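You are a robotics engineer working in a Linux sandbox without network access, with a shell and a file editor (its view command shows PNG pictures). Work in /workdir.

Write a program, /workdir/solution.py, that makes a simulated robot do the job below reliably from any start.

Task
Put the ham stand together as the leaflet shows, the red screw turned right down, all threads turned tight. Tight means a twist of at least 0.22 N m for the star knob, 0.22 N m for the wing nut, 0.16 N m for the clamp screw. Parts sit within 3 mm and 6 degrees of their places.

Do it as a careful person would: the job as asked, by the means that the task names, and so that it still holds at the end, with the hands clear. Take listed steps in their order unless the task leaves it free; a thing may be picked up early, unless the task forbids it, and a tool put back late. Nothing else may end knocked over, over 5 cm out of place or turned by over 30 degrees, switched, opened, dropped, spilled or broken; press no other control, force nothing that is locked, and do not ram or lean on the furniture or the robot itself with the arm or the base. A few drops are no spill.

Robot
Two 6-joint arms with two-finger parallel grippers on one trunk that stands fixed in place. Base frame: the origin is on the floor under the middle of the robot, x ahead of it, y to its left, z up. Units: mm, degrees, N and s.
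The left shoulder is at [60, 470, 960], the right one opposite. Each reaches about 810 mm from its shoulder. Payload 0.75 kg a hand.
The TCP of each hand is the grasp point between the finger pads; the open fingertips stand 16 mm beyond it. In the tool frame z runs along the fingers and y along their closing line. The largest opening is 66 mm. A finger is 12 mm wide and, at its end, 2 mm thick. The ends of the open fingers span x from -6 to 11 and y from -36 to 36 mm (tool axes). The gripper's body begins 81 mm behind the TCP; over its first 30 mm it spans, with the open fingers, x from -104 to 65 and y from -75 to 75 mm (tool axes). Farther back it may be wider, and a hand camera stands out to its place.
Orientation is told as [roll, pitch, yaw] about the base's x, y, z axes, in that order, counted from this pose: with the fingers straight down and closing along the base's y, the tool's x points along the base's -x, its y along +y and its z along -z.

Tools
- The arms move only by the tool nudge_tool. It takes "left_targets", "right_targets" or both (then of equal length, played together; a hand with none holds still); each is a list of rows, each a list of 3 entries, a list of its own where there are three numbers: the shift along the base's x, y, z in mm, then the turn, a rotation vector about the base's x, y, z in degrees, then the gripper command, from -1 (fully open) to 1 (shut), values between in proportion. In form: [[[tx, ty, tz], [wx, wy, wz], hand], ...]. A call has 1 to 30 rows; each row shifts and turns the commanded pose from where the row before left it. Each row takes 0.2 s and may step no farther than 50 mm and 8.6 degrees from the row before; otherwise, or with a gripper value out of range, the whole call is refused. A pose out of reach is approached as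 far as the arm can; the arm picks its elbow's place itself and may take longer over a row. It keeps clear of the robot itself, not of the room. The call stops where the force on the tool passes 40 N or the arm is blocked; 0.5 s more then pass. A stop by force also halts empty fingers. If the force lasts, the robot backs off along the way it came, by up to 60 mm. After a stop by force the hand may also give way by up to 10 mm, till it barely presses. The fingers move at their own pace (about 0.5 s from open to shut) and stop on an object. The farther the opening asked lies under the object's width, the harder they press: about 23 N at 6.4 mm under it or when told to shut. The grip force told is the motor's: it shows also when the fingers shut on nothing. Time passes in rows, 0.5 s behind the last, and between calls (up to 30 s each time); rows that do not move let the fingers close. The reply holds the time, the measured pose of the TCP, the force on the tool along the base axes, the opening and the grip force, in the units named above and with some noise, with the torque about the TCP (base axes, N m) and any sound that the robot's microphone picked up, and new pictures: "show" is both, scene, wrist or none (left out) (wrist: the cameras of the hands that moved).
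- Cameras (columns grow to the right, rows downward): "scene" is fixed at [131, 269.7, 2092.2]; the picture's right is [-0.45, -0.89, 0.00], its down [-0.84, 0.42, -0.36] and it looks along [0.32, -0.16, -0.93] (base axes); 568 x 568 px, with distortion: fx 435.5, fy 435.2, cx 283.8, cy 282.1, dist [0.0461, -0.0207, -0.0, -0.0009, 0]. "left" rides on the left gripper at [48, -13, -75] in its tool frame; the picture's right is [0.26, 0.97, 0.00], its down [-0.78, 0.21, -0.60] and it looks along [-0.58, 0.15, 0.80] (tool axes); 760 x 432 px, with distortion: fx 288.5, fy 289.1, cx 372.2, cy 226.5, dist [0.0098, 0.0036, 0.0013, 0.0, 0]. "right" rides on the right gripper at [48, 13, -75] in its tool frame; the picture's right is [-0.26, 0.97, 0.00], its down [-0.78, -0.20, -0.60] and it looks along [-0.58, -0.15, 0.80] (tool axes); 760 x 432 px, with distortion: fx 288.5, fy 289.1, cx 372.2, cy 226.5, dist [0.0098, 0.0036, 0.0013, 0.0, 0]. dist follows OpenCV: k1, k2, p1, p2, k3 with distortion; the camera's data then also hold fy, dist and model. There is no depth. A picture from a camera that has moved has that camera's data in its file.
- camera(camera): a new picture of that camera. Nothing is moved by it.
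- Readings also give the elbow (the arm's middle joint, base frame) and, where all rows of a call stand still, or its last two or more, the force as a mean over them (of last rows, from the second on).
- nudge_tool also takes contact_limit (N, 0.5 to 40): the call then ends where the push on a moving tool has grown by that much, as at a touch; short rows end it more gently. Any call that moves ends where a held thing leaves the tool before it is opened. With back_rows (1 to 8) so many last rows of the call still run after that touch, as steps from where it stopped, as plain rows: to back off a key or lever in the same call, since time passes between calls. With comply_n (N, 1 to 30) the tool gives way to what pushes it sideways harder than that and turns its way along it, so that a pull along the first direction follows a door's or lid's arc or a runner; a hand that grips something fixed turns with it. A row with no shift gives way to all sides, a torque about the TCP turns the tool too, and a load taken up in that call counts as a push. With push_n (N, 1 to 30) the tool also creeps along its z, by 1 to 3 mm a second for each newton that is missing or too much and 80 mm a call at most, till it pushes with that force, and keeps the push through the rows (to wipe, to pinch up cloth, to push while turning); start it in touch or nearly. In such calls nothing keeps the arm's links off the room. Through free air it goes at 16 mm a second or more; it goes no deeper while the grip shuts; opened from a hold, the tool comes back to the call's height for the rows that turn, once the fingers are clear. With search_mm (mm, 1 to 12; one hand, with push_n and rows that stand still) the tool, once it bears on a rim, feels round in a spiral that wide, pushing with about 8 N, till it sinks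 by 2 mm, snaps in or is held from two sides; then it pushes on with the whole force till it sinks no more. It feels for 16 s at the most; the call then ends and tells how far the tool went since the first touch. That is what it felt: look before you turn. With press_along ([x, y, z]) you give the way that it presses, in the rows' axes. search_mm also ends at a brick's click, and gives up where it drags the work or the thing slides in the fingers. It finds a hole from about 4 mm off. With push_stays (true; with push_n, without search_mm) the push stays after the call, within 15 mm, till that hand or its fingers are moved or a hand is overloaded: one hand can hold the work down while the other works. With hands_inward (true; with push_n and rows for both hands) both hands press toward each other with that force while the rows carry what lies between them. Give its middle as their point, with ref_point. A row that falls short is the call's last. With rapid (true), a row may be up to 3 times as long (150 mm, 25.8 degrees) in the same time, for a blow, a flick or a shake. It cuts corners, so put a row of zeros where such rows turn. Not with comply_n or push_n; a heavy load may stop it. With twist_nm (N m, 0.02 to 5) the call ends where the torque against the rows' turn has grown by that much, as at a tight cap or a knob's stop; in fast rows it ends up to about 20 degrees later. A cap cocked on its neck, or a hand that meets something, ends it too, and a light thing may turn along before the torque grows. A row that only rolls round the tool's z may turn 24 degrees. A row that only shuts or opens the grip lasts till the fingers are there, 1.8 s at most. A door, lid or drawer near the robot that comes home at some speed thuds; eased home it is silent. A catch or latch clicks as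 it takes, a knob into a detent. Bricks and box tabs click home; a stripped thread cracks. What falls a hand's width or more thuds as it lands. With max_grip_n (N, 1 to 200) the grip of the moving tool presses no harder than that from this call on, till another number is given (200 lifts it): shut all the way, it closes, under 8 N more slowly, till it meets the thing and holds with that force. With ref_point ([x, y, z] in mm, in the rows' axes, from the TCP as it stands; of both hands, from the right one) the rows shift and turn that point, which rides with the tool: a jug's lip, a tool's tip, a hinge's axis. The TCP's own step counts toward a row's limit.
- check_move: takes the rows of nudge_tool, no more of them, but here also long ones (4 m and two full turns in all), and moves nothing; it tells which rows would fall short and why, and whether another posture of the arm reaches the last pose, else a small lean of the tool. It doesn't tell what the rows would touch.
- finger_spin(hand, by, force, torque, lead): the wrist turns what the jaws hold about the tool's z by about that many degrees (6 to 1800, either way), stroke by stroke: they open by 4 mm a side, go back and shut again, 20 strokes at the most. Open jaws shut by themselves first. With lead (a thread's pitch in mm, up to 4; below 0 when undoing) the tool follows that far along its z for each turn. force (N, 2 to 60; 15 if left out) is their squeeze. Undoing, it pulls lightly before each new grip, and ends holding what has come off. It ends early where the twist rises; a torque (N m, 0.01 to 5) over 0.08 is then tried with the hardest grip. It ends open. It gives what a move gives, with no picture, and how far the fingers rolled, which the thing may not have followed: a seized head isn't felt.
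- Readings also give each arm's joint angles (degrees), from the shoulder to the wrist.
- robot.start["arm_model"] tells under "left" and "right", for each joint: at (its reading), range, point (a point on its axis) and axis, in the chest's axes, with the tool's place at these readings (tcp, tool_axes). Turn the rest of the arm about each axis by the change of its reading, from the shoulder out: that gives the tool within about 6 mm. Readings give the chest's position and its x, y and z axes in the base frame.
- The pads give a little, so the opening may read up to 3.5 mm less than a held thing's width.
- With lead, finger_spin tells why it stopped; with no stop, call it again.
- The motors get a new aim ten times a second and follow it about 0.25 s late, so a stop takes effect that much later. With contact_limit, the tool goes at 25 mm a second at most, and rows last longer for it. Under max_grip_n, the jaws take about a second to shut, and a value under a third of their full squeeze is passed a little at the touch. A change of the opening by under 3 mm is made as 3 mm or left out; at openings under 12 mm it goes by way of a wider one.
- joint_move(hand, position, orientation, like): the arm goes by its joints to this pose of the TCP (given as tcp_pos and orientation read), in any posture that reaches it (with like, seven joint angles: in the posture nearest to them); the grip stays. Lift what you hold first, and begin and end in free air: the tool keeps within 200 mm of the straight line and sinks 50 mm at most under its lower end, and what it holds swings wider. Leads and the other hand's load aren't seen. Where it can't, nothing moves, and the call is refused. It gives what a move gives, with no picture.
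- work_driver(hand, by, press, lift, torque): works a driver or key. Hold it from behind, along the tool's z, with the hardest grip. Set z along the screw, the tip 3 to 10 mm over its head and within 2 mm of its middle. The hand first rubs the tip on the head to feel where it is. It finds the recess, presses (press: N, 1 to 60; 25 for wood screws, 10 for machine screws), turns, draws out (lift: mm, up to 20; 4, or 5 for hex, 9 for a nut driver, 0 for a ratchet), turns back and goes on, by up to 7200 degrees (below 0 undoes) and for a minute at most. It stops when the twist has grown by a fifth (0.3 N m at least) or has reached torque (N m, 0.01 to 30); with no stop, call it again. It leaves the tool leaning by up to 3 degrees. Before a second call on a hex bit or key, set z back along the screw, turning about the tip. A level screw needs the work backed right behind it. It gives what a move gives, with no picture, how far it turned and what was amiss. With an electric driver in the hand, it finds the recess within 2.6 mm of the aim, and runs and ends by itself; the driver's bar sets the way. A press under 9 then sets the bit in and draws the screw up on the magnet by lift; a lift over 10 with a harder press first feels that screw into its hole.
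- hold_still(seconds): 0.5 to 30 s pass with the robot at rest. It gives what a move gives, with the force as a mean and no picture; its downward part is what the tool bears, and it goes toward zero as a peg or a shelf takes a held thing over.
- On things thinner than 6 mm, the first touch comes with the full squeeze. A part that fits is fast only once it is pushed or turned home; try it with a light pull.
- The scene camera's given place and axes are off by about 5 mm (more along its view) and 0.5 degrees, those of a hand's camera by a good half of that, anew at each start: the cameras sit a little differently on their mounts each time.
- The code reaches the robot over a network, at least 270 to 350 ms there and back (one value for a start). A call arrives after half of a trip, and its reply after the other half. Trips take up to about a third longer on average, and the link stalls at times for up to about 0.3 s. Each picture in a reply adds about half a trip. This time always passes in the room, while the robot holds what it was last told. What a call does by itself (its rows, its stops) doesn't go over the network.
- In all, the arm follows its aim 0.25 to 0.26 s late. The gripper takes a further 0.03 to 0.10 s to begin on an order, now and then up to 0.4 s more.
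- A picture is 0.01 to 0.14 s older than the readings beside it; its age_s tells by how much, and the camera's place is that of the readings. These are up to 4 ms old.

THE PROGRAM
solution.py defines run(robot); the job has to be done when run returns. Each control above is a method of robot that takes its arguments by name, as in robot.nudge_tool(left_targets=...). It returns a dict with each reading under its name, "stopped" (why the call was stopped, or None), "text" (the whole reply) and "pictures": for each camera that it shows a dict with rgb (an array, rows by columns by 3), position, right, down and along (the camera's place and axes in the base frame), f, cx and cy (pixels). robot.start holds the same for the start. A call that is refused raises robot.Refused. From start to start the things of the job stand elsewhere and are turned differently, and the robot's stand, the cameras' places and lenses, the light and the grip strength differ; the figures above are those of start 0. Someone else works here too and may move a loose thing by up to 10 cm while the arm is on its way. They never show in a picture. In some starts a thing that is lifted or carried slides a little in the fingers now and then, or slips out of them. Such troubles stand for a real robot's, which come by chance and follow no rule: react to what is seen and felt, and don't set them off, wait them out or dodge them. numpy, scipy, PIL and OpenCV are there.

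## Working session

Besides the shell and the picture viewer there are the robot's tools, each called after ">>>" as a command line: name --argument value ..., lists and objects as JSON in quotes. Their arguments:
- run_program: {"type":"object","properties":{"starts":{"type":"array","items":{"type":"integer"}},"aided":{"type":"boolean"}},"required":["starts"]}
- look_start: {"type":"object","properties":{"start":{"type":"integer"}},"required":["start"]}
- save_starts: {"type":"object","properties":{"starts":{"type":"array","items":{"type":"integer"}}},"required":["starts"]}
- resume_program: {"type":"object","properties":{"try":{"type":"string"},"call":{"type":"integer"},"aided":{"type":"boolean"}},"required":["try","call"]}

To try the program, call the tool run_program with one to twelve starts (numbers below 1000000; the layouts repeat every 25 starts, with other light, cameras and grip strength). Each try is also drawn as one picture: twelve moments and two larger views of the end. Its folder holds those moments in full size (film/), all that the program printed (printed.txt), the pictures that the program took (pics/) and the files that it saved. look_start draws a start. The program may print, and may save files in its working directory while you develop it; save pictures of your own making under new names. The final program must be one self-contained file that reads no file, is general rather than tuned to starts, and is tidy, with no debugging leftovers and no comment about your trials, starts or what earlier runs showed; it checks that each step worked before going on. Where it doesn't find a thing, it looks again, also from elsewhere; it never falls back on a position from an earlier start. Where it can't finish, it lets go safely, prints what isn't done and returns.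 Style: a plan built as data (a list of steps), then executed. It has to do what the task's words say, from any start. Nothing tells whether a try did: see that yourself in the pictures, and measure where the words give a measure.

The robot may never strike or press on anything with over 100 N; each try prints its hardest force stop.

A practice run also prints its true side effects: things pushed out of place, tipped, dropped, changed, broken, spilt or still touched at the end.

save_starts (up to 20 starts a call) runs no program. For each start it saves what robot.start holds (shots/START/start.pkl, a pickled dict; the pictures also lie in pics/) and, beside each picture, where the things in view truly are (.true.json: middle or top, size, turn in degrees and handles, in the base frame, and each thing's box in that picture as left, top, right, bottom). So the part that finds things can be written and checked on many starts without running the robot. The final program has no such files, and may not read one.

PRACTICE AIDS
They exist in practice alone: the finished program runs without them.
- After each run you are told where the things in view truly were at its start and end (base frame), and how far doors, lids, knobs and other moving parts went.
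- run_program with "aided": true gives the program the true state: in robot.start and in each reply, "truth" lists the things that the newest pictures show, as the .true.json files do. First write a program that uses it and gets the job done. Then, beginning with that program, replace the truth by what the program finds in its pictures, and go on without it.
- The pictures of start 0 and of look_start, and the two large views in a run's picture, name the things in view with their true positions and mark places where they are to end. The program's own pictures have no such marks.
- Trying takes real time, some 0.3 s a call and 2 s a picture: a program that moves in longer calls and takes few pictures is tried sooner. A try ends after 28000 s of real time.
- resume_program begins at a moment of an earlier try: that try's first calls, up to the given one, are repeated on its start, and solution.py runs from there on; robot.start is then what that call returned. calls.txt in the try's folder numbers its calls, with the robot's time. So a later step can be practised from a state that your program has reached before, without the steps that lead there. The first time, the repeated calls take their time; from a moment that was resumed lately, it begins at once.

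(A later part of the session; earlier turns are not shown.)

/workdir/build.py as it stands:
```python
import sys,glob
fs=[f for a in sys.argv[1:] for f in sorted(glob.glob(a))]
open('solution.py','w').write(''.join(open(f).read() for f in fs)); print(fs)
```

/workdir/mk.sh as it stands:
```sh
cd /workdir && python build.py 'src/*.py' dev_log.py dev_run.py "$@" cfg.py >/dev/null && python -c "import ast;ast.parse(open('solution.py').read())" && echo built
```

```bash
cd /workdir; cat src/55_fit.py src/70_bench.py src/90_plan.py src/95_run.py
```

```text
# ---------------------------------------------------------------------------------------------
# Finding things in pictures and fitting their outlines.
# ---------------------------------------------------------------------------------------------
def outline(shape, placement, view, blockers=()):
    """What a view should show of a shape's silhouette and rims: points, pixels, normals, lengths and which are rims."""
    eye = apply(inverse(placement), view.pose[:3, 3])
    edges, rims = shape.edges, shape.rims
    edges = edges[(edges[:, 6:9] @ eye + edges[:, 9] > 0) != (edges[:, 10:13] @ eye + edges[:, 13] > 0)]
    rims = rims[np.sum(unit(eye - rims[:, :3]) * rims[:, 9:], 1) > 0.35]
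    points, stretch = np.vstack([edges[:, :3], rims[:, :3]]), np.vstack([edges[:, 3:6], rims[:, 3:6]])
    is_rim = np.arange(len(points)) >= len(edges)
    out = unit(np.cross(points - eye, stretch))
    out *= np.sign(np.sum(out * np.vstack([edges[:, 6:9] + edges[:, 10:13], rims[:, 6:9]]), 1))[:, None]
    distance = norm(points - eye, axis=1)
    own = shape.hit(eye, unit(points + out * (distance * ~is_rim / view.focus[0])[:, None] - eye))
    points, ahead, beside = (apply(placement, points + step) for step in (0, stretch, out))
    shown = np.where(is_rim, own > distance - 1, own == np.inf) & view.shows(points)
    for other, place in blockers:
        back = inverse(place)
        origin, rays = apply(back, view.pose[:3, 3]), unit(points - view.pose[:3, 3]) @ back[:3, :3].T
        near = shown & (norm(other.middle - origin) ** 2 - (rays @ (other.middle - origin)) ** 2 < other.radius ** 2)
        if near.any():
            shown[near] = other.hit(origin, rays[near]) > distance[near] - 2
    pixels, ahead, beside = view.project(np.array([points, ahead, beside])[:, shown])
    normals = unit((ahead - pixels)[:, ::-1] * (1, -1))
    normals *= np.sign(np.sum(normals * (beside - pixels), 1))[:, None]
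    return points[shown], pixels, normals, norm(ahead - pixels, axis=1), is_rim[shown]


def misfits(model, placement, views, reach, blockers, sharp=False):
    """For each bit of outline: its point, the way out, how far out its border lies (mm), its trust, length and blur."""
    rows = [np.zeros((0, 10))]
    for view, (label, shape) in itertools.product(views, model.items()):
        others = [(other, placement) for other in model.values() if other is not shape]
        points, pixels, normals, length, is_rim = outline(shape, placement, view, [*blockers, *others])
        if len(points):
            local = view.local(points)
            pixel = local[:, 2] / view.focus[0]
            offset, trust = (view.edge if sharp else view.border)(label, pixels, normals, is_rim, np.maximum(reach / pixel, 2.5))
            out = np.c_[normals, -np.sum(normals * local[:, :2], 1) / local[:, 2]] @ view.pose[:3, :3].T
            rows.append(np.c_[points, out, offset * pixel, trust, length * pixel, np.hypot(0.2, 0.5 * pixel)])
    return np.vstack(rows)


def sinkings(shape, placement):
    """Rows like those of misfits for the corners of a shape that lie under the ground."""
    corners = apply(placement, shape.corners)
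    depth = ground().height(corners[:, None] + box((-3, 3), (-3, 3), (0,))).min(1) - corners[:, 2]
    under = depth > 0.2
    return np.array([np.r_[corner, EZ, min(down, 2), 1, 60 / under.sum(), 0.4]
                     for corner, down in zip(corners[under], depth[under])]).reshape(-1, 10)


@dataclass
class Fit:
    pose: np.ndarray
    share: float        # how much of the outline lies on a border in the pictures
    length: float       # mm of outline in sight
    overlap: float = 0  # how far the silhouette and the patch with its label are the same

    @property
    def score(self):
        return (self.share + 2 * self.overlap) / 3


def refine(model, placement, views, spread, reaches=(8, 4, 2, 1.2, 1.2), blockers=(), axes=np.eye(3), grounded=False, sharp=False):
    """Moves a model (shapes by label) onto the pictures; spread is how far it may shift and turn along the axes."""
    start, shape = placement, next(iter(model.values()))
    prior = block_diag(axes, axes) @ np.diag(np.asarray(spread, float) ** -2) @ block_diag(axes, axes).T
    for reach in reaches:
        seen, centre = misfits(model, placement, views, reach, blockers, sharp), apply(placement, shape.middle)
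        rows = np.vstack([seen, sinkings(shape, placement)]) if grounded else seen
        slope = np.c_[rows[:, 3:6], np.radians(np.cross(rows[:, :3] - centre, rows[:, 3:6]))]
        offset, trust, length, blur = rows[:, 6:].T
        gone = np.r_[centre - apply(start, shape.middle), turn_vector(placement[:3, :3] @ start[:3, :3].T)]
        step = np.zeros(6)
        for tolerance in (1.5, 0.7, 0.4, 0.3):
            scale = np.maximum(tolerance * reach, 1.5 * blur)
            weight = trust * length / 10 / blur ** 2 / (1 + ((offset - slope @ step) / scale) ** 2)
            step = np.linalg.solve(slope.T @ (slope * weight[:, None]) + prior, slope.T @ (weight * offset) - prior @ gone)
        placement = shifted(about(centre, step[3:]) @ placement, step[:3])
    fitting, worth = (row[:len(seen)] for row in (trust / (1 + ((offset - slope @ step) / (2.5 * blur)) ** 4), length / blur))
    return Fit(placement, fitting @ worth / (worth.sum() + 1e-9), length[:len(seen)].sum())


def coverage(kind, placements, view, centre, blockers):
    """For poses of a part about a point: the areas in a view where it is and shows, is and fails to show, and shows besides."""
    shape, eye = PARTS[kind], view.pose[:3, 3]
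    across = np.linalg.svd((centre - eye)[None])[2][1:]
    grid = centre + 1.3 * shape.radius * np.moveaxis(np.mgrid[-1:1:36j, -1:1:36j], 0, -1).reshape(-1, 2) @ across
    grid = grid[view.shows(grid) & (norm(grid - centre, axis=1) < 1.3 * shape.radius)]
    if not len(grid):
        return np.zeros((len(placements), 3))

    def depths(other, place):
        return other.hit(apply(inverse(place), eye), unit(grid - eye) @ place[:3, :3])

    own, *bare = (view.chance(label, view.project(grid)[None])[0] for label in (kind, 'nothing', 'board', 'leaflet'))
    hidden = np.min([depths(*blocker) for blocker in blockers] + [np.full(len(grid), 1e6)], axis=0)
    claimed = np.any([depths(other, place) < np.inf for other, place in blockers if other is shape], axis=0)
    covers = np.array([depths(shape, placement) < hidden + 2 for placement in placements])
    return np.c_[covers @ own, covers @ (0.4 * (1 - own) + 0.6 * sum(bare)), ~covers @ (own * ~claimed)]


def judge(kind, fits, views, blockers, centre=None):
    """Some fits of one part, the best first."""
    centre = apply(fits[0].pose, PARTS[kind].middle) if centre is None else centre
    areas = sum(coverage(kind, [fit.pose for fit in fits], view, centre, blockers) for view in views)
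    for fit, area in zip(fits, areas):
        fit.overlap = area[0] / (area.sum() + 5)
    return sorted(fits, key=lambda fit: -fit.score)


def presence(kind, placement, view, blockers):
    """How much of what a view should show of a part has its label; 1 if it should show next to nothing."""
    there, missing, _ = coverage(kind, [placement], view, apply(placement, PARTS[kind].middle), blockers)[0]
    return there / (there + missing) if there + missing > 12 else 1.0


def hulls(views):
    """For each kind of part the points over the counter that the views see as such, with their votes."""
    grid = np.hstack([np.mgrid[-140:290:5, -720:720:5, 3:90:6].reshape(3, -1),
                      np.mgrid[-80:80:5, -200:200:5, 93:230:6].reshape(3, -1)]).T.astype(np.float32)
    votes, sights = np.zeros((len(grid), len(PARTS)), np.float32), np.zeros(len(grid), np.uint8)
    for view in views:
        local = view.local(grid)
        cells = np.nonzero((local[:, 2] > 20) & (norm(local, axis=1) < 750) & (abs(local[:, 0]) < 1.5 * local[:, 2]))[0]
        pixels = view.pixels(local[cells])
        clear = view.is_clear(pixels)
        cells, (column, row) = cells[clear], (pixels[clear] / 2).astype(int).T
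        bare = sum(view.labels[label] / np.float32(255) for label in ('nothing', 'board', 'leaflet'))
        evidence = np.dstack([view.labels[kind] / np.float32(255) - 0.4 * bare - 0.05 for kind in PARTS])
        votes[cells] += evidence[row, column] * np.minimum(350 / local[cells, 2:], 1.5)
        sights[cells] += 1
    votes[sights < 2] = 0
    return {kind: (grid[own > 0.2], own[own > 0.2]) for kind, own in zip(PARTS, votes.T)}


def best_views(views, point, count):
    """The nearest views that show a point, from as many sides as may be."""
    views, chosen = [view for view in views if view.shows(point + box((-8, 8), (-8, 8), (0,))).sum() > 1], []
    while views and len(chosen) < count:
        def worth(view):
            sight = point - view.pose[:3, 3]
            return min([angle(sight, point - other.pose[:3, 3]) for other in chosen] + [35]) / norm(sight) ** 2
        chosen.append(max(views, key=worth))
        views.remove(chosen[-1])
    return chosen


def identify(kind, centre, views, blockers):
    """The pose of a part whose bulk lies about a point, whichever way up it is."""
    shape, model, loose = PARTS[kind], {kind: PARTS[kind]}, (15, 15, 15, 25, 25, 25)
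    views = best_views(views, centre, 6)
    if not views:
        return Fit(pose(centre), 0, 0)
    guesses = [pose(centre - rotation @ shape.bulk, rotation) for rotation in attitudes(kind, LIES[kind], 30)]
    guesses = [shifted(guess, -min(ground().clearance(guess[None], shape.corners)[0], 0) * EZ) for guess in guesses]
    fits = [refine(model, guess, views[:3], loose, (12, 8, 5, 3), blockers, grounded=True) for guess in guesses]
    fits = [refine(model, fit.pose, views, loose, (5, 3, 2, 1.2, 1.2), blockers, grounded=True)
            for fit in judge(kind, fits, views, blockers, centre)[:5]]
    return judge(kind, fits, views, blockers)[0]


def likeliest(shape, points, votes):
    """The middle of the strongest cluster of votes."""
    centre = max(points[np.argsort(-votes)[:200]], key=lambda point: votes ** 2 @ (norm(points - point, axis=1) < 12))
    for reach in (1.5, 1.2, 1.0):
        near = norm(points - centre, axis=1) < reach * shape.radius
        centre = np.average(points[near], axis=0, weights=votes[near] ** 3 + 1e-9)
    return centre


def find_leaflet(views):
    """The pose of the leaflet's stand behind the board."""
    views = sorted(views, key=lambda view: -view.labels['leaflet'].sum(dtype=int))[:8]
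    fits = [refine({'leaflet': LEAFLET}, pose((260, y, 0)), views, (40, 60, 0.1, 0.01, 0.01, 10), (50, 30, 16, 8, 4))
            for y in (-190, -120)]
    return max(fits, key=lambda fit: fit.share).pose


# ---------------------------------------------------------------------------------------------
# What is known of the workplace, and the looks that find it out.
# ---------------------------------------------------------------------------------------------
KIT = {'foot': 1, 'nut': 2, 'cradle': 1, 'dish': 1, 'pin': 2, 'ring': 2, 'column': 2, 'yoke': 1, 'sleeve': 2, 'bar': 1,
       'knob': 2, 'screw': 1}
STAND = {'board': BOARD, 'post': POSTS}
UNSURVEYED = ([box((-130, 232), (200, 600), (0, 100)), box((-130, 232), (-660, -50), (0, 85)),
               plate([(125, 0), (390, 0), (300, 270)], 290) - 160 * EY]
              + [lathe([(14, 0), (14, ROD_TOP + 10)], (x, ROD_Y)) for x in (-ROD_X, ROD_X)])
# The left arm's survey: the spot looked at, the bearing from the arm's own and the tilt; the right one's is mirrored.
SURVEY = [(120, 560, 0, 10), (-40, 520, 35, -10), (-20, 380, -30, -10), (130, 400, 20, 20), (110, 250, -35, 25),
          (-30, 250, 25, 0), (40, 150, 10, 25), (0, 60, -15, 20), (30, -20, 15, 40), (-20, 130, -40, 30),
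          (60, 330, -60, 15), (60, 450, 55, 25)]
GOOD_FIT, SURE_FIT = 0.5, 0.75
USUAL_SIDE = {kind: -400 if kind in ('foot', 'nut', 'cradle', 'dish', 'pin', 'screw') else 400 for kind in KIT}


@dataclass(eq=False)
class Part:
    kind: str
    pose: np.ndarray
    seated: bool = False

    @property
    def shape(self):
        return PARTS[self.kind]

    @property
    def centre(self):
        return apply(self.pose, self.shape.middle)


def board_centre(views, around, reach):
    """Where the views together show most of a board's top."""
    grid = np.moveaxis(np.mgrid[-reach - 80:reach + 80:3, -reach - 210:reach + 210:3, DECK:DECK + 1][..., 0], 0, -1) + around
    evidence = sum(view.shows(grid) * (view.chance('board', view.project(grid)) - 0.4) for view in views)
    score = cv2.blur(evidence, (133, 50), borderType=cv2.BORDER_CONSTANT)
    if score.max() < 0.15:
        raise Trouble('the board is not in sight')
    return grid[np.unravel_index(score.argmax(), score.shape)] - DECK * EZ


def settled(kind, placement):
    """A part's pose without the slight tilt that a fit gives to what in truth lies flat."""
    shape, up = PARTS[kind], placement[2, :3]
    lies = [EZ, -EZ] + ([EY, -EY] if shape.symmetry else [unit(up * (1, 1, 0) + 1e-9)])
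    nearest = min(lies, key=lambda lie: angle(lie, up))
    if np.radians(angle(nearest, up)) * shape.radius > 0.9:
        return placement
    return about(apply(placement, shape.middle), swing(placement[:3, :3] @ nearest, EZ)) @ placement


class Bench:
    def __init__(self, robot):
        self.arms = [Arm(robot, side) for side in SHOULDERS]
        self.parts, self.board, self.scenery, self.busy = [], np.eye(4), UNSURVEYED, None
        self.shunned, self.looked_after, self.last_seen = [], [], {}

    def room(self, without=None):
        parts = [apply(part.pose, piece) for part in self.parts if part is not without for piece in part.shape.pieces]
        return Room(self.scenery + [apply(self.board, piece) for piece in POSTS.pieces] + parts, self.shunned)

    def blockers(self, near, without=None):
        """What may hide something at this point."""
        return ([(part.shape, part.pose) for part in self.parts if part is not without and norm(part.centre - near) < 220]
                + [(FURNITURE, np.eye(4))] + [(shape, self.board) for shape in STAND.values() if without is not None])

    def go(self, arm, goal, room, load=np.zeros((0, 3)), opening=None):
        """Takes an arm to a posture, the other one having made way."""
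        if self.busy not in (None, arm):
            self.park()
        self.busy, openings = arm, [arm.opening] + [opening] * (opening is not None)
        stops = route(arm, room.whole, goal, np.vstack([*map(finger_skin, openings), load]))
        arm.width = arm.width if opening is None else opening
        arm.travel(stops)

    def park(self):
        if self.busy:
            self.go(self.busy, self.busy.parked, self.room())
            self.busy = None

    def find_board(self):
        """Lifts both hands well over the counter and looks for the board from there."""
        views = []
        for arm in self.arms:
            arm.travel([np.clip(arm.solve(shifted(arm.tool, 50 * EZ)), JOINT_LOW, JOINT_HIGH), arm.parked])
        for arm in self.arms:
            for bearing in (10, 35, 60):
                arm.travel([backward(pose([290, 0, 235], aim(0, 15))) - arm.hand * bearing * np.eye(6)[0]])
                views.append(arm.look())
            arm.travel([arm.parked])
        centre = board_centre(views, np.array([480, 80, COUNTER]), 300)
        for arm in self.arms:
            rebase(arm, [], pose(-centre))

    def sweep(self, arm, lower=0):
        """Views of all that lies on an arm's side of the counter."""
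        room, views = self.room(), []
        for x, y, bearing, tilt in SURVEY:
            target = np.array([x, arm.hand * y, 0.0])
            for more in range(0, 60, 5):
                rotation = aim(heading(target - arm.base[:3, 3]) + arm.hand * bearing, tilt + more)
                sight = rotation @ arm.mount[:3, :3] @ unit(np.array([0, -0.42, 1]))
                eye = target + sight / sight[2] * ((275 if y > 330 else 330) - lower - 1.5 * more)
                joints = arm.solve(pose(eye - rotation @ arm.mount[:3, 3], rotation))
                if leeway(joints) > 0 and room.whole.room_for(arm, joints[None], finger_skin(WIDEST))[0] > 13:
                    with suppress(NoWay):
                        self.go(arm, joints, room, opening=WIDEST)
                        views.append(arm.look())
                    break
        return views

    def survey(self):
        """Calibrates both arms on the board and finds the leaflet and the parts."""
        self.find_board()
        views = []
        for arm in self.arms:
            own = self.sweep(arm)
            level(arm, own, calibrate(arm, own))
            fit = refine(STAND, pose(board_centre(own, np.zeros(3), 60)), own, (9, 9, 0.3, 0.03, 0.03, 2), (10, 6, 3, 2, 1.2, 1.2))
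            if fit.share < 0.4:
                raise Trouble('the board is not where it seemed to be')
            rebase(arm, own, inverse(fit.pose))
            views += own
        self.scenery = [apply(find_leaflet(views), LEAFLET_STAND)]
        self.spot(KIT, views)
        for kind in filter(self.missing, KIT):
            self.search(kind)

    def missing(self, kind):
        return KIT[kind] - sum(part.kind == kind for part in self.parts)

    def spot(self, kinds, views):
        """Adds the missing parts of these kinds that the views show, and looks more closely where they leave doubt."""
        found = hulls(views)
        for closely, kind in itertools.product((False, True), sorted(kinds, key=lambda kind: -PARTS[kind].radius)):
            shape, (points, votes) = PARTS[kind], found[kind]
            for _ in range(4):
                known = [part for part in self.parts if part.kind == kind]
                for part in known:
                    votes = votes * (shape.distance(apply(inverse(part.pose), points)) > 9)
                if not self.missing(kind) or votes.sum() < 2:
                    break
                centre = likeliest(shape, points, votes)
                close = self.looks_at(centre, (170, 220), 3) if closely else []
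                fit = identify(kind, centre, views + close, self.blockers(centre, kind))
                part = Part(kind, settled(kind, fit.pose))
                if fit.score > (0.45 if closely else 0.53) and all(norm(part.centre - other.centre) > 8 for other in known):
                    self.parts.append(part)
                else:
                    votes = votes * (norm(points - centre, axis=1) > 1.3 * shape.radius)

    def look_at(self, arm, target, distances, unlike, room, load=np.zeros((0, 3))):
        """A view of a point, from well aside of some other places; None if the arm has no such outlook."""
        joints, cameras, space = lookouts(arm, room.whole, target, distances, np.vstack([finger_skin(arm.opening), load]))
        sights = target - cameras[:, :3, 3]
        apart = np.min([angle(sights, target - eye) for eye in unlike] + [np.full(len(joints), 50)], axis=0)
        costs = norm((joints - arm.joints) * (1, 1, 1, 0.5, 0.5, 0.5), axis=1) / 8 - apart + norm(sights, axis=1) / 6 - space
        for k in np.argsort(costs)[:3]:
            with suppress(NoWay):
                self.go(arm, joints[k], room, load)
                return arm.look()

    def looks_at(self, target, distances, count, arm=None, unlike=()):
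        arm = arm or min(self.arms, key=lambda arm: norm(arm.base[:3, 3] - target))
        room, views = self.room(), []
        for _ in range(count):
            view = self.look_at(arm, target, distances, [*unlike, *(view.pose[:3, 3] for view in views)], room)
            views += [view] if view else []
        return views

    def locate(self, part, views):
        """Fits a loose part anew about where it is thought to be, whichever way up it lies there."""
        if not views:
            raise NoWay('there is no place to look at the part from')
        kind, blockers = part.kind, self.blockers(part.centre, part)
        guesses = [part.pose] + [part.pose @ about(part.shape.middle, 180 * EX)] * (kind == 'column')
        fits = [refine({kind: part.shape}, guess, views, (5, 5, 3, 8, 8, 12), (6, 3, 2, 1.2, 1.2), blockers, grounded=True)
                for guess in guesses]
        fit = judge(kind, fits, views, blockers)[0]
        if fit.score < SURE_FIT:
            other = identify(kind, apply(fit.pose, part.shape.bulk), views, blockers)
            fit = other if other.score > fit.score + 0.03 else fit
        if fit.score < GOOD_FIT or presence(kind, fit.pose, views[-1], blockers) < 0.4:
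            raise Lost('the part is not where it was')
        part.pose = settled(kind, nearest_twin(kind, fit.pose, part.pose))

    def forget(self, part):
        self.parts.remove(part)
        self.last_seen[part.kind] = part.centre

    def catch_up(self, part, views):
        """Looks after the loose neighbours of a part that the views miss in their places."""
        for other in self.parts:
            if other not in (part, *self.looked_after) and not other.seated and norm(other.centre - part.centre) < 200:
                shares = [presence(other.kind, other.pose, view, self.blockers(other.centre, other)) for view in views]
                if min(shares) < 0.1 and not any(0.4 < share < 1 for share in shares):
                    self.looked_after.append(other)
                    try:
                        self.locate(other, self.looks_at(other.centre, (150, 210), 2))
                    except Lost:
                        self.forget(other)
                        self.search(other.kind)
                    raise Trouble(f'a {other.kind} beside it seems to have been moved')

    def search(self, kind):
        """Looks for missing parts of a kind: first round where one was last seen, then all over the counter."""
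        near = self.last_seen.pop(kind, None)
        side = USUAL_SIDE[kind] if near is None else near[1]
        if near is not None:
            self.spot([kind], self.looks_at(near * (1, 1, 0) + 15 * EZ, (260, 320), 4))
        for lower, arm in itertools.product((50, 90), sorted(self.arms, key=lambda arm: abs(arm.base[1, 3] - side))):
            if self.missing(kind):
                self.spot([kind], self.sweep(arm, lower))


# ---------------------------------------------------------------------------------------------
# The job, in the leaflet's order.
# ---------------------------------------------------------------------------------------------
@dataclass(eq=False)
class Step:
    name: str
    kind: str
    seat: np.ndarray        # the part's pose on the board when it is home
    entry: float            # the height at which its underside meets the post or hole
    free_fall: float = 0    # from how high over its seat it may be left to slide home
    lead_in: float = 0      # for a thread: how far it goes on before it has to be turned
    twist: float = 0        # for a thread: the twist that makes it tight, N m
    host: str = None        # the part that has its hole, if that is not in the board
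    spread: float = 0       # how far to either side of its middle it has to find its way in
    shallow: bool = False   # whether it can seem to be in while an edge still lies on the rim
    part: Part = None       # the part that is taken for it

    @property
    def depth(self):
        return self.entry - self.seat[2, 3]

    def accepts(self, offset):
        """Whether a part with this pose in the seat's frame is home, or on its thread."""
        shape, offset = PARTS[self.kind], nearest_twin(self.kind, offset, np.eye(4))
        *aside, up = apply(offset, shape.middle) - shape.middle
        if self.twist:
            has_bitten = up < self.depth - self.lead_in - 1.5
            return norm(aside) < 4 and -4 < up < self.depth + 0.5 and angle(offset[:3, 2], EZ) < (25 if has_bitten else 9)
        return norm(aside) < 2.5 and abs(up) < 1.6 and norm(turn_vector(offset)) < (3 if self.shallow else 5)


def pair(name, kind, x, y, z, entry, **more):
    return [Step(f'{side} {name}', kind, pose((sign * x, y, z)), entry, **more) for side, sign in (('far', 1), ('near', -1))]


PLAN = [
    Step('cradle foot on the studs', 'foot', pose((0, STUD_Y, DECK)), STUD_TOP, spread=STUD_X),
    *pair('wing nut', 'nut', STUD_X, STUD_Y, DECK + 8, STUD_TOP, lead_in=3, twist=0.22),
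    Step('cradle in its foot', 'cradle', pose((0, STUD_Y, DECK + 8)), DECK + 28, free_fall=10, host='foot'),
    Step('drip dish in the recess', 'dish', pose((0, RECESS_Y, DECK - 5), turn(90 * EZ)), DECK, spread=40, shallow=True),
    *pair('steady pin', 'pin', PIN_X, PIN_Y, DECK - 17, DECK),
    *pair('foot ring', 'ring', ROD_X, ROD_Y, DECK, ROD_TOP, free_fall=65),
    *pair('column', 'column', ROD_X, ROD_Y, DECK + 10, ROD_TOP, free_fall=50),
    Step('yoke on the columns', 'yoke', pose((0, ROD_Y, DECK + 90)), ROD_TOP, free_fall=35, spread=ROD_X),
    *pair('spacer sleeve', 'sleeve', ROD_X, ROD_Y, DECK + 118, ROD_TOP, free_fall=25),
    Step('clamp bar', 'bar', pose((0, ROD_Y, DECK + 148)), ROD_TOP, free_fall=10, spread=ROD_X),
    *pair('star knob', 'knob', ROD_X, ROD_Y, DECK + 160, ROD_TOP, lead_in=6, twist=0.22),
    Step('red clamp screw', 'screw', pose((0, ROD_Y, DECK + 135.5)), DECK + 160, lead_in=4, twist=0.16, host='bar'),
]
LOOSE_FITS = [step for step in PLAN if step.kind in ('cradle', 'dish', 'pin')]     # looked at once more at the end


def run(robot):
    job, left = Job(robot), PLAN + LOOSE_FITS
    try:
        job.survey()
        while left:
            job.do(left[0])
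            left.pop(0)
    except (Trouble, GiveUp, robot.Refused) as trouble:
        print('Giving up:', trouble)
    with suppress(Trouble, robot.Refused):
        job.stand_down()
    print('Not done: ' + ', '.join(dict.fromkeys(step.name for step in left)) if left else 'The ham stand is put together.')
```

```bash
cd /workdir; cat src/65_grasps.py; cat dev_run.py dev_log.py
```

```text
# ---------------------------------------------------------------------------------------------
# Grasps, and chains of them that bring a part from where it lies to its seat.
# ---------------------------------------------------------------------------------------------
@dataclass
class Pinch:
    """Where the pads meet a part: the point between them, their closing line, the width there and how poor a hold it is."""
    point: tuple
    line: tuple
    width: float
    penalty: float = 0.0
    off_seat: float = 0.0   # how much poorer it is for putting the part in
    gap: float = 13.0       # how much wider than the part the jaws are opened

    @property
    def opening(self):
        return min(self.width + self.gap, WIDEST)


NEVER = np.inf
PINCHES = {
    'ring': [Pinch((0, 0, 5.5), EY, 38), Pinch((0, 0, 7.7), EY, 38, 1), Pinch((0, 14, 5), EZ, 10, 3, 2)],
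    'column': [Pinch((0, 0, 74), EY, 30, 0.5), Pinch((0, 0, 34), EY, 30)],
    'sleeve': [Pinch((0, 0, 15), EY, 18), Pinch((0, 0, 22), EY, 18, 0.5), Pinch((0, 3, 15), EZ, 30, 2, NEVER)],
    'yoke': [Pinch((0, 0, 7), EY, 26), Pinch((22, 0, 12), EY, 26, 0.5), Pinch((45, 0, 21), EY, 26, 4, NEVER),
             Pinch((0, 4, 5.5), EZ, 11, 2, 2), Pinch((45, 4, 14), EZ, 28, 4, NEVER)],
    'bar': [Pinch((0, 0, 6), EY, 26), Pinch((0, 0, 8.5), EY, 26, 0.5), Pinch((20, 0, 7), EY, 26, 1.5, 1),
            Pinch((45, 0, 7), EY, 26, 5, NEVER), Pinch((0, 6, 6), EZ, 12, 2, 2)],
    'knob': [Pinch((0, 0, 21.5), EY, 29), Pinch((0, 0, 21.5), EX, 34, 1.5), Pinch((0, 0, 6), EY, 18, 2, NEVER)],
    'screw': [Pinch((0, 0, 38), EY, 25.5), Pinch((0, 0, 38), EX, 30, 1), Pinch((0, 0, 12), EY, 7.8, 3, NEVER)],
    'foot': [Pinch((0, 0, 20), EY, 24), Pinch((0, 0, 20), EX, 24), Pinch((0, 0, 5), EY, 44, 1),
             Pinch((24, 12, 4), EZ, 8, 4, NEVER)],
    'nut': [Pinch((0, 0, 6.5), EY, 16), Pinch((0, 5, 5), EZ, 10, 1, NEVER, gap=9)],
    'cradle': [Pinch((0, 0, 31), EY, 38), Pinch((0, 0, 17), EX, 12, 2, NEVER), Pinch((0, 0, 10), EY, 12, 3, NEVER),
               Pinch((36, 11, 47), (-0.45, 0, 0.89), 5, 3, 2)],
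    'dish': [Pinch((0, 0, 13), EY, 56), Pinch((22, 0, 13), EY, 56, 1), Pinch((54, 0, 13), EX, 2, 3)],
    'pin': [Pinch((0, 0, 46), EY, 12), Pinch((0, 0, 36), EY, 12)],
}
# How a part may be put down; all others upright.
RESTS = {'column': [UP, SIDE], 'yoke': [UP, SIDE], 'knob': [UP, SIDE], 'screw': [SIDE], 'cradle': [UP, SIDE]}
# Parts that fall upright when they are let go tipped on an edge: the ways in which that edge may lie, and how far out.
TIPPING = {'nut': ((-30, 0, 30), 8), 'yoke': ((0,), 13), 'bar': ((0,), 13), 'foot': ((0,), 22)}
BRUSH = 5.0             # so much of the jaws' opening may then brush the ground
PAD_MIDDLE, FINGERTIP = 2.5, 16.0
REGRASP = 7.0           # what it costs to put a part down and take it anew
HAPHAZARD = 60.0        # the same if it is not known how it will come to lie
SPOTS = ([(x, y, DECK) for x, y in ((-52, 20), (0, -55), (-52, 85), (52, 60), (0, 115), (52, -15), (-52, -15))]
         + [(-92, y, MAT_TOP) for y in (-60, -20, 20, 60, -170, 170)]
         + [(x, side * y, MAT_TOP) for x in (-75, -30, 30) for y in (270, 330, 390, 450) for side in (1, -1)])
SKEWS = [14 * np.array(steps) for steps in itertools.product(range(-2, 3), repeat=3) if norm(steps) <= 2]
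ROUGH_SKIN = np.vstack([skin(HAND_BODY, 22.0), skin(fingers(40), 18.0)])
HOVER = 22.0            # how far over a seat's entry a part is brought first


@dataclass
class Grasp:
    pinch: Pinch
    hold: np.ndarray    # the tool in the part's frame
    penalty: float


@cache
def grasps(kind):
    """The ways to close the fingers on a part without touching it elsewhere."""
    shape, found, body, jaws = PARTS[kind], [], Shape(HAND_BODY), cache(lambda opening: Shape(fingers(opening)))
    for pinch, side, pitch, (depth, penalty) in itertools.product(
            PINCHES[kind], (1, -1), np.arange(0, 360, 7.5), ((3.5, 1.2), (6.5, 0.3), (10, 0))):
        line = side * unit(np.array(pinch.line, float))
        if side < 0 and pinch.point[:2] == (0, 0) and line[2] == 0:
            continue
        along = turn(line * pitch) @ unit(np.cross(line, EY if abs(line[1]) < 0.9 else EX))
        axes = np.c_[np.cross(line, along), line, along]
        hold = pose(pinch.point - axes @ (PAD_MIDDLE, 0, FINGERTIP - depth), axes)
        part = apply(inverse(hold), shape.skin)
        touching = [(jaws(pinch.width + 2.5).distance(part), 0), (body.distance(part), 5)]
        coming = [(jaws(pinch.opening).distance(part + back * EZ), 1) for back in (10, 25)]
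        if all(distance.min() > least for distance, least in touching + coming):
            found.append(Grasp(pinch, hold, pinch.penalty + penalty))
    return found


@cache
def twins(kind):
    """The motions that bring a part onto itself."""
    shape = PARTS[kind]
    turns = [spun(EZ, yaw) for yaw in np.arange(0, 360, 360 / (shape.symmetry or 24))]
    return np.array(turns + [about(shape.middle, 180 * EX) @ other for other in turns if shape.flips])


@cache
def releases(kind, upright):
    """The poses in which a part can be let go, from the one in which it is to rest, and their penalties."""
    sides, edge = TIPPING[kind] if upright and kind in TIPPING else ((), 0)
    tips = [(np.eye(4), 0)] + [(pose(EZ) @ spun(EZ, side + half) @ about(-edge * EY, tilt * EX) @ spun(EZ, -side - half), penalty)
                               for side in sides for half in (0, 180) for tilt, penalty in ((26, 1), (32, 1.5), (38, 3.5))]
    return np.vstack([tip @ twins(kind) for tip, _ in tips]), np.repeat([penalty for _, penalty in tips], len(twins(kind)))


def resting(kind, rotation):
    """A part's pose when it is turned so and touches the ground with its middle over the origin."""
    shape = PARTS[kind]
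    return pose(-rotation @ shape.middle * (1, 1, 0) - (shape.corners @ rotation[2]).min() * EZ, rotation)


def nearest_twin(kind, placement, like):
    """Of the poses that fill the same space, the one that is turned least from another."""
    poses = placement @ twins(kind)
    best = poses[np.sum(poses[:, :3, :3] * like[:3, :3], axis=(1, 2)).argmax()]
    return best if PARTS[kind].symmetry else best @ spun(EZ, heading(like[:3, 0] @ best[:3, :3]))


def displacement(kind, first, second):
    """How far any point of a part moves from one pose to another."""
    return norm(apply(first, PARTS[kind].corners) - apply(nearest_twin(kind, second, first), PARTS[kind].corners), axis=1).max()


def squared(kind, placement):
    """A round part's pose, turned about its own axis so that its y lies level."""
    if PARTS[kind].symmetry or abs(placement[2, 2]) > 0.9995:
        return placement
    return placement @ spun(EZ, np.degrees(np.arctan2(placement[2, 1], placement[2, 0])))


def pick_risk(room, arm, tools, opening):
    return room.risk_along(arm, [tools, backed(tools, 15), backed(tools, 40), shifted(tools, 30 * EZ)], opening)


def seat_risk(room, arm, tools, opening, depth, free_fall):
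    """For tools that hold a part where it is to rest: the risk of bringing it there, and how far above they let go."""
    falls = [fall for fall in (0, 3, 6, 10, 16, 25, 35, 50, 65) if fall <= free_fall]
    above = np.arange(depth + HOVER, falls[-1], -25)
    risk, best = room.risk_along(arm, [shifted(tools, up * EZ) for up in above], opening), np.full(len(tools), np.inf)
    heights = np.zeros(len(tools))
    for fall in reversed(falls):
        some, there = np.isfinite(risk), shifted(tools, fall * EZ)
        risk[some] = np.maximum(risk[some], room.risk(arm, there[some], opening))
        total = risk + 0.5 * fall ** 0.5
        better = total < best
        total[better] += room.risk(arm, backed(there[better], 35), opening) / 2
        better = total < best
        best[better], heights[better] = total[better], fall
    return best, heights


def rough_risk(room, arm, tools, opening):
    """A quick guess at pick_risk for open ground."""
    risk = np.maximum(strain(arm.solve(tools)), strain(arm.solve(shifted(tools, 30 * EZ))))
    for relief, points, least, weight, fade in ((ground(), np.vstack(fingers(opening)), 0.9, 3, 1.5),
                                                (room.whole, np.vstack(HAND_BODY), 6, 15, 4),
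                                                (room.things, ROUGH_SKIN, 9, 25, 4)):
        some = np.isfinite(risk)
        clearance = relief.clearance(tools[some], points)
        risk[some] += np.where(clearance > least, weight * np.exp(-abs(clearance) / fade), np.inf)
    return risk


@dataclass
class Pick:
    cost: float
    arm: Arm
    grasp: Grasp
    tool: np.ndarray
    opening: float
    pose: np.ndarray        # the part's, as the twin that the grasp is meant for


@dataclass
class Drop:
    cost: float
    pose: np.ndarray        # where the part touches down
    fall: float             # how far above that it is let go
    rest: np.ndarray        # where it comes to rest
    is_seat: bool = False


class Planner:
    """Weighs the ways to bring one kind of part into the seat of a step."""

    def __init__(self, arms, room, step, seat):
        self.arms, self.room, self.step, self.seat = arms, room, step, seat
        self.grasps, self.twins, self.checked = grasps(step.kind), twins(step.kind), set()
        self.penalty = np.array([grasp.penalty for grasp in self.grasps])
        self.turns = np.array([spun(EZ, yaw) for yaw in range(0, 360, 15)]) if step.twist else self.twins
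        self.seating = self.table(seat, lambda *how: seat_risk(*how, step.depth, step.free_fall)[0], self.turns).min(-1)
        self.seating += [grasp.pinch.off_seat for grasp in self.grasps]

    def table(self, placement, risk_of, turns, narrower=0):
        """Risks by arm, grasp and turn of a part that lies so."""
        tools = squared(self.step.kind, placement) @ turns @ np.array([[grasp.hold] for grasp in self.grasps])
        openings = np.array([[grasp.pinch.opening] for grasp in self.grasps]) - narrower
        risks = np.full((len(self.arms), *tools.shape[:2]), np.inf)
        for (k, arm), opening in itertools.product(enumerate(self.arms), np.unique(openings)):
            some = (tools[..., 2, 2] < 0.05) & (openings == opening)
            if some.any():
                risks[k][some] = risk_of(self.room, arm, tools[some], opening)
        return risks

    @cached_property
    def spots(self):
        """Free places on flat ground, well apart."""
        radius, found = PARTS[self.step.kind].radius, []
        for spot in np.array(SPOTS, float):
            flat = np.ptp(ground().height(spot + lathe([(0.55 * radius, 0)]))) < 1
            if flat and self.are_free(shifted(self.rests, spot)).mean() > 0.3 and all(norm(spot - other) > 70 for other in found):
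                found.append(spot)
        return found

    @cached_property
    def rests(self):
        kind = self.step.kind
        return np.array([resting(kind, rotation) for rotation in attitudes(kind, RESTS.get(kind, [UP]), 20)])

    def are_free(self, poses):
        points = PARTS[self.step.kind].skin
        return (self.room.things.clearance(poses, points) > 10) & (ground().clearance(poses, points) > -1)

    @cached_property
    def placements(self):
        """Poses in which the part can rest on free, flat ground."""
        return [placement for spot in self.spots for placement in shifted(self.rests, spot)[self.are_free(shifted(self.rests, spot))]]

    def ways_via(self, placement, risk_of):
        """The risks, by arm and grasp, of putting the part down so and of taking it from there."""
        turns, penalties = releases(self.step.kind, placement[2, 2] > 0.99)
        risks = self.table(placement, risk_of, turns, BRUSH * (penalties > 0)) + penalties
        return risks.min(-1), risks[..., penalties == 0].min(-1)

    @cached_property
    def via(self):
        """The ways by all placements; they are guesses until a chain leads there."""
        return np.stack([self.ways_via(placement, rough_risk) for placement in self.placements], -1)

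    def onward(self, entry):
        """What it costs to go on from each placement; entry() tells what it costs to get there."""
        while True:
            (putting, taking), held = self.via, self.seating
            for _ in range(4):
                going = (taking + (self.penalty + held)[..., None]).reshape(-1, len(self.placements))
                lying = REGRASP + going.min(0)
                held = np.minimum(self.seating, (putting + lying).min(-1))
            chain = [np.argmin(entry() + lying)]
            for _ in range(3):
                grip = np.unravel_index(going[:, chain[-1]].argmin(), held.shape)
                if held[grip] < self.seating[grip]:
                    chain.append(np.argmin(putting[grip] + lying))
            if self.checked.issuperset(chain):
                return lying
            for k in set(chain) - self.checked:
                self.via[..., k] = self.ways_via(self.placements[k], pick_risk)
                self.checked.add(k)

    def square_pick(self, placement, risk_of, narrower, extra):
        picking = self.table(placement, risk_of, self.twins, narrower) + self.penalty[:, None] + extra
        costs = picking + np.minimum(self.seating[..., None], HAPHAZARD)
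        if costs.min() > picking.min() + self.seating.min() + REGRASP and self.placements:
            lying = self.onward(lambda: (picking.min(-1)[..., None] + self.via[0]).min((0, 1)))
            costs = np.minimum(costs, picking + (self.via[0] + lying).min(-1)[..., None])
        arm, k, twin = np.unravel_index(costs.argmin(), costs.shape)
        grasp, taken = self.grasps[k], squared(self.step.kind, placement) @ self.twins[twin]
        return Pick(costs.min(), self.arms[arm], grasp, taken @ grasp.hold, grasp.pinch.opening - narrower, taken)

    def pick(self, placement):
        """How best to take a part that lies so: squarely, else with barely open jaws, else askew for them to square it."""
        shape, best = PARTS[self.step.kind], self.square_pick(placement, pick_risk, 0, 0)

        def skew_risk(room, arm, tools, opening):
            risk, jaws = pick_risk(room, arm, tools, opening), Shape(fingers(opening))
            for k in np.nonzero(np.isfinite(risk))[0]:
                part = apply(inverse(tools[k]) @ placement, shape.skin)
                risk[k] += 0 if min(jaws.distance(part + back * EZ).min() for back in (0, 12)) > 1.5 else np.inf
            return risk

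        for skew in sorted(SKEWS, key=norm):
            narrower, extra = (0, 4 + norm(skew) / 3) if skew.any() else (6, 3)
            if best.cost > self.seating.min() + REGRASP * (1 + skew.any()) + extra:
                skewed = about(apply(placement, shape.bulk), placement[:3, :3] @ skew) @ placement
                other = self.square_pick(skewed, skew_risk, narrower, extra)
                if other.cost < best.cost:
                    best, other.pose = other, placement @ inverse(skewed) @ other.pose
        return best

    def drop(self, arm, hold, pinch, may_seat):
        """Where best to bring a part that is held so: into its seat, or to a place where it can be taken anew."""
        kind, poses = self.step.kind, self.seat @ self.turns
        risk, falls = seat_risk(self.room, arm, poses @ hold, pinch.opening, self.step.depth, self.step.free_fall)
        k = risk.argmin()
        best = Drop(risk[k] + pinch.off_seat if may_seat else np.inf, poses[k], falls[k], poses[k], True)
        if best.cost > self.seating.min() + REGRASP and self.placements:
            ways = [releases(kind, placement[2, 2] > 0.99) for placement in self.placements]
            poses = np.vstack([squared(kind, placement) @ turns for placement, (turns, _) in zip(self.placements, ways)])
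            places = np.repeat(np.arange(len(ways)), [len(turns) for turns, _ in ways])
            risk, falls = np.concatenate([penalties for _, penalties in ways]).astype(float), np.zeros(len(poses))
            for some, opening, free_fall in ((risk == 0, pinch.opening, 6), (risk > 0, pinch.opening - BRUSH, 0)):
                more, falls[some] = seat_risk(self.room, arm, poses[some] @ hold, opening, 0, free_fall)
                risk[some] += more
            risk += self.onward(lambda: np.array([risk[places == k].min() for k in range(len(ways))]))[places]
            k = risk.argmin()
            best = min(best, Drop(risk[k], poses[k], falls[k], self.placements[places[k]]), key=lambda drop: drop.cost)
        return best if best.cost < HAPHAZARD else min(best, self.dump(arm, hold, pinch), key=lambda drop: drop.cost)

    def dump(self, arm, hold, pinch):
        """A way to put the part down as it comes, as near to its seat and as little tipped as may be."""
        kind = self.step.kind
        rotations = [aim(*how) @ hold[:3, :3].T for how in itertools.product(range(0, 360, 30), range(-60, 61, 15), (0, 45, 90, -45))]
        poses = np.array([shifted(resting(kind, rotation), spot) for spot in self.spots or SPOTS for rotation in rotations])
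        risk, falls = seat_risk(self.room, arm, poses @ hold, pinch.opening, 0, 16)
        tipped = np.min([angle(poses[:, 2, :3], (twin @ np.r_[up, 0])[:3]) for up in RESTS.get(kind, [UP]) for twin in self.twins], axis=0)
        risk += HAPHAZARD + tipped / 8 + norm((poses - self.seat)[:, :3, 3], axis=1) / 60 + 30 * ~self.are_free(poses)
        k = risk.argmin()
        return Drop(risk[k], poses[k], falls[k], poses[k])

import glob,traceback,sys,copy,resource
cv2.setNumThreads(1)
START=int(os.getcwd().split('start')[-1].split('_')[0]); SPY=JOB=None; SHOTS=[]; TRUTH={}; CUR=[None]; LEFT=[[]]
WB=np.r_[np.array(json.load(open('/workdir/boards.json'))[str(START%25)])+[2,-5],900]
LOG=open('log.txt','w')
def log(*a):
    for f in [LOG]+[sys.stdout]*(a[0] in('FAILED','   !')): print('[%d %.0f]'%(SPY.n,SPY.clock),*[('%.2f'%x if isinstance(x,float) else x) for x in a],flush=True,file=f)
def pv(T): return '(%.1f %.1f %.1f|%.0f %.0f %.0f)'%(*T[:3,3],*turn_vector(T))
def terr(p):
    C=[t for t in SPY.truth if KIND.get(t['name'])==p.kind]
    if not C: return ''
    t=min(C,key=lambda t:norm(t['centre']-WB-p.centre)); return 'truth%+.1f%+.1f%+.1f tilt %d/%.0f'%(*(t['centre']-WB-p.centre),t['tilt'],angle(p.pose[:3,2],EZ))
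class Spy:
    def __init__(s,robot): s._r=robot; s.start=robot.start; s.Refused=robot.Refused; s.log=[]; s.n=0; s.clock=robot.start.get('clock',0); s.truth=[]; s.limit=1e9
    def __getattr__(s,name):
        def f(**k):
            if s.clock>s.limit and name=='camera': s.limit=1e9; raise GiveUp('DEV time cap')
            r=getattr(s._r,name)(**k); s.n+=1; s.clock=r.get('clock',s.clock)
            if name=='camera': s.truth=r.get('truth',[])
            odd={a:r[a] for a in r if 'reach' in a or 'sound' in a or 'hear' in a}
            if r.get('stopped') and 'twist_nm' not in k or odd: log('   !',r.get('stopped'),odd,sys._getframe(3).f_code.co_name,sys._getframe(4).f_code.co_name)
            s.log.append((s.n,name,k,{a:b for a,b in r.items() if a not in('pictures','truth')})); return r
        return f
def spy(cls,name):
    def deco(g):
        f=getattr(cls,name); setattr(cls,name,lambda s,*a,**k:g(f,s,*a,**k))
    return deco
@spy(Arm,'look')
def _(f,a,*w):
    v=LASTVIEW[0]=f(a,*w); fr=sys._getframe(2); tag='<'.join(x.name for x in traceback.extract_stack()[::-1] if x.name not in('_','<lambda>'))[:70]; v.no=len(SHOTS)
    cv2.imwrite('v%03d.jpg'%v.no,v.rgb[...,::-1],[cv2.IMWRITE_JPEG_QUALITY,96]); h=JOB.held
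    SHOTS.append(dict(no=v.no,n=SPY.n,tag=tag,step=CUR[0],side=a.side,joints=v.joints,opening=v.opening,pose=v.pose,mount=a.mount,pic=dict(f=v.focus[0],fy=v.focus[1],cx=v.centre[0],cy=v.centre[1],dist=v.dist),truth=SPY.truth,
        parts=[(p.kind,p.pose,p.seated,id(p)) for p in JOB.parts],held=h and (id(h.part),h.hold,dict(h.pinch.__dict__)),board=JOB.board,scenery=JOB.scenery,fits=[]))
    return v
@spy(Bench,'spot')
def _(f,s,kinds,views):
    for v in views: SHOTS[v.no].update(pose=v.pose,mount=v.arm.mount)
    n=len(s.parts); f(s,kinds,views); SPY.truth=[t for v in views for t in SHOTS[v.no]['truth']]
    bad=[(p.kind,p.centre.round(),terr(p)) for p in s.parts[n:] if min([norm(t['centre']-WB-p.centre) for t in SPY.truth if KIND.get(t['name'])==p.kind]+[99])>4 or len(kinds)==1]
    log('spot',len(views),'views; odd',bad if SPY.truth else [(p.kind,p.centre.round()) for p in s.parts[n:] if len(kinds)==1],'missing',[k for k in KIT if s.missing(k)])
LASTFIT=[None]
_judge=judge
def judge(*a,**k): r=_judge(*a,**k); LASTFIT[0]=r[0]; return r
def lf(): return '%.2f/%.2f'%(LASTFIT[0].share,LASTFIT[0].overlap) if LASTFIT[0] else ''
@spy(Bench,'locate')
def _(f,s,p,views):
    old=p.pose; ok=False
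    try: f(s,p,views); ok=True
    finally:
        if views: SHOTS[views[-1].no]['fits'].append((p.kind,p.pose,ok)); log('  locate v%d'%views[-1].no,ok,'moved %.1f'%displacement(p.kind,old,p.pose),lf(),terr(p))
@spy(Job,'confirm')
def _(f,s,step):
    p=step.part; r=f(s,step); log('  confirm v%d'%(len(SHOTS)-1),r,lf(),pv(inverse(s.seat(step))@LASTFIT[0].pose),terr(p)); return r
@spy(Job,'approach')
def _(f,s,p,*a):
    k=f(s,p,*a); log('  pick',k.arm.side,'at',p.centre.round(),'cost %.1f'%k.cost,'pinch',[i for i,x in enumerate(PINCHES[p.kind]) if x is k.grasp.pinch][0],'tilt %.0f'%angle(k.tool[:3,2],-EZ),'hold',pv(k.grasp.hold)); return k
@spy(Held,'check')
def _(f,h,*a):
    old=h.hold; n=len(SHOTS)
    try: return f(h,*a)
    finally:
        n=len(SHOTS)-1; SHOTS[n]['fits'].append((h.part.kind,h.part.pose,'held')); d=inverse(h.hold)@old
        log('  hold v%d'%n,'open %.1f/%.1f'%(h.arm.opening,h.pinch.width),'shift(tool)',(apply(inverse(h.hold),h.part.shape.middle)-apply(inverse(old),h.part.shape.middle)).round(1),turn_vector(d).round(0),lf(),terr(h.part))
LASTVIEW=[None]
@spy(Job,'fit_seat')
def _(f,s,*a): b=s.arms[0].base; f(s,*a); log('  board',s.board[:3,3].round(1),'REBASED '+pv(s.arms[0].base@inverse(b)) if b is not s.arms[0].base else '','yaw %.2f'%turn_vector(s.board)[2],*([pv(s.host(a[0]).part.pose)] if s.host(a[0]) else []))
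@spy(Held,'touch_down')
def _(f,s,d): log('  put down',pv(d.pose),'fall',d.fall,'cost %.1f'%d.cost); f(s,d)
@spy(Held,'enter')
def _(f,s,step,seat,*a):
    n=SPY.n; r=f(s,step,seat,*a); log('  enter',r,'calls',SPY.n-n,'tilt %.0f'%angle(s.arm.tool[:3,2],-EZ),'off',pv(inverse(shifted(seat,step.depth*EZ))@s.pose),'F',s.arm.force); return r
@spy(Job,'let_go')
def _(f,s,*a,**k): log('  let go at',pv(s.held.pose),'F',s.held.arm.force); return f(s,*a,**k)
@spy(Thread,'tighten')
def _(f,s): checkpoint([CUR[0]]+LEFT[0]); f(s)
@spy(Thread,'plan')
def _(f,s): f(s); log('  turning',s.arm.side,'tilt',angle(s.holds[::4,:3,2],-EZ).round(),'slant',(90-angle(s.holds[::4,:3,1],EZ)).round(),'elbow',s.arm.solve(s.tools)[::4,2].round(),'span',SWING*(len(s.holds)-1),'h %.1f to %.1f'%(s.height,s.lowest))
@spy(Thread,'twist')
def _(f,s,gently):
    T=s.arm.tool; r=f(s,gently); x=SPY.log[-1][3]; a=s.arm; M=a.torque@-a.tool[:3,2]; p=lambda T:(apply(T,(PAD_MIDDLE,0,FINGERTIP-GRIPS[s.part.kind][1]))-s.seat[:3,3]-(s.height+GRIPS[s.part.kind][0])*EZ).round(1)
    if r or gently or M>.17 or x['stopped'] or s.part.kind=='nut': log('  stroke','slow'*gently,s.at,'by %.0f'%(90+wrap(heading(T[:3,1])-heading(a.tool[:3,1])-90)),r,'open',a.opening,'M %.2f'%M,'F',a.force,p(T),p(a.tool),(x['stopped'] or '')[8:50])
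    return r
@spy(Thread,'stroke')
def _(f,s,gently):
    r=f(s,gently)
    if s.in_doubt: log('  blocked')
    return r
@spy(Held,'lower')
def _(f,s,d):
    n=len(SPY.log); r=f(s,d); log('  lower',r,'fall',d.fall,'z',' '.join('%.0f'%(l[3][s.arm.side+'_tcp_pos'][2]-900) for l in SPY.log[n:] if l[1]=='nudge_tool')); return r
@spy(Thread,'watch')
def _(f,s):
    h,y=s.height,s.yaw; f(s); p=s.part; SHOTS[-1]['fits'].append((p.kind,p.pose,'thread')); log('  thread v%d'%SHOTS[-1]['no'],'z %.1f->%.1f'%(h,s.height),'yaw %.0f->%.0f'%(wrap(y),wrap(s.yaw)),lf(),terr(p))
_print=print
def print(*a,**k):
    if 'file' in k: return _print(*a,**k)
    log('   !',*a)
def save():
    pickle.dump(dict(shots=SHOTS,log=SPY.log,WB=WB),open('rec.pkl','wb'))
def checkpoint(left):
    JOB.arms[0].send([],wait=True); st=dict(JOB.__dict__); st['arms']=[{k:v for k,v in a.__dict__.items() if k!='robot'} for a in JOB.arms]; st['busy']=JOB.busy and JOB.busy.side; st['parts']=[dict(p.__dict__) for p in JOB.parts]; st['steps']=[JOB.parts.index(q.part) if q.part in JOB.parts else None for q in PLAN]; st.pop('held',0); st['looked_after']=[]; st.pop('robot',0)
    pickle.dump((st,left,SPY.n),open('ck_%.1f.pkl'%SPY.clock,'wb')); save(); log('CHECKPOINT next',left[:1],'cpu %.0f mem %d'%(time.process_time(),resource.getrusage(0).ru_maxrss/1000))
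def run(robot):
    global SPY,JOB
    SPY=Spy(robot); JOB=job=Job(SPY) if not SPY.clock else Job.__new__(Job); left=list(STEPS(START))
    try:
        if SPY.clock>0:
            ck=min(glob.glob('/workdir/runs/*_start%d*/ck_*.pkl'%START),key=lambda f:(round(abs(float(f.split('ck_')[1][:-4])-SPY.clock),1),-os.path.getmtime(f))); st,old,SPY.n=pickle.load(open(ck,'rb')); log('resume',ck)
            job.arms=[Arm.__new__(Arm) for _ in 'lr']
            for a,d in zip(job.arms,st.pop('arms')): a.__dict__.update(d); a.robot=SPY
            job.__dict__.update(st); job.busy=next((a for a in job.arms if a.side==st['busy']),None); job.parts=[Part(**d) for d in st['parts']]; [setattr(q,'part',job.parts[i]) for q,i in zip(PLAN,st['steps']) if i is not None]; left=[k for k in left if old and k>=old[0]]
        else: job.survey(); checkpoint(left)
        while left:
            CUR[0]=k=left.pop(0); LEFT[0]=left; step=PLAN[int(k)]; log('STEP',k,step.name); SPY.limit=SPY.clock+CAP
            try: job.do(step)
            except Exception as e:
                log('FAILED',repr(e),'' if isinstance(e,(Trouble,GiveUp)) else traceback.format_exc(),[x.name for x in traceback.extract_tb(e.__traceback__) if x.name not in('_','<lambda>')])
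                job.stand_down()
                if not GO_ON: break
            checkpoint(left)
        job.park()
    finally: save()

import pickle,time,json,os
np.set_printoptions(suppress=True,linewidth=200,precision=2)
class Spy:
    """records what the robot is told and answers"""
    def __init__(s,robot): s._r=robot; s.start=robot.start; s.Refused=robot.Refused; s.log=[]; s.last=robot.start; s.n=0
    def __getattr__(s,name):
        def f(**k):
            r=getattr(s._r,name)(**k); s.last=r; s.n+=1
            odd=[a for a in r if 'reach' in a]
            if r.get('stopped') or odd: print('   !',s.n,r.get('stopped'),odd)
            s.log.append((name,k,{a:b for a,b in r.items() if a not in('pictures','text')})); return r
        return f
def layout_of(start):
    """board centre in the base frame, from the aided truth"""
    for s in range(25):
        T=json.load(open(f'/workdir/shots/{s}/pics/000_scene.true.json'))['things']
        if sum(any(norm(np.subtract(t['centre'],u['centre']))<3 for u in start['truth']) for t in T)>9: return s,np.r_[np.array(json.load(open('/workdir/boards.json'))[str(s)])+[2,-2],900]
KIND={'column foot ring':'ring','turned column':'column','spacer sleeve':'sleeve','steady pin':'pin','notched yoke':'yoke','clamp bar':'bar','cradle foot':'foot','ham cradle':'cradle','drip dish':'dish','star knob':'knob','wing nut':'nut','clamp screw':'screw'}
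```

```bash
cd /workdir; cat > cfg.py <<'E'
GO_ON=True; CAP=700
def STEPS(s): return range(7) if s%2==0 else range(7,18)
E
cp cfg.py cfg_usual.py
cat > cfg.py <<'E'
GO_ON=True; CAP=700
def STEPS(s): return [0,1,2]
E
sh mk.sh; cat train5.log | tail -14; ps aux | grep train.py | head -2
```

```text
built
params 205871
2000 [0.681  0.0418] [0.2312 0.0146] 500
4000 [0.6705 0.0414] [0.2348 0.015 ] 1033
6000 [0.6662 0.0414] [0.2363 0.0147] 1809
8000 [0.6658 0.041 ] [0.2338 0.0144] 2281
10000 [0.6727 0.0408] [0.2377 0.0149] 2806
12000 [0.6609 0.0408] [0.2332 0.0148] 3280
14000 [0.6474 0.0405] [0.2373 0.0141] 3759
16000 [0.6671 0.0409] [0.2461 0.0145] 4236
18000 [0.6481 0.0403] [0.2357 0.0143] 4688
20000 [0.6552 0.0412] [0.2335 0.0153] 5181
22000 [0.6575 0.0399] [0.2354 0.0162] 5667
24000 [0.6648 0.0405] [0.2309 0.0145] 6330
26000 [0.656 0.04 ] [0.2316 0.0148] 6792
```

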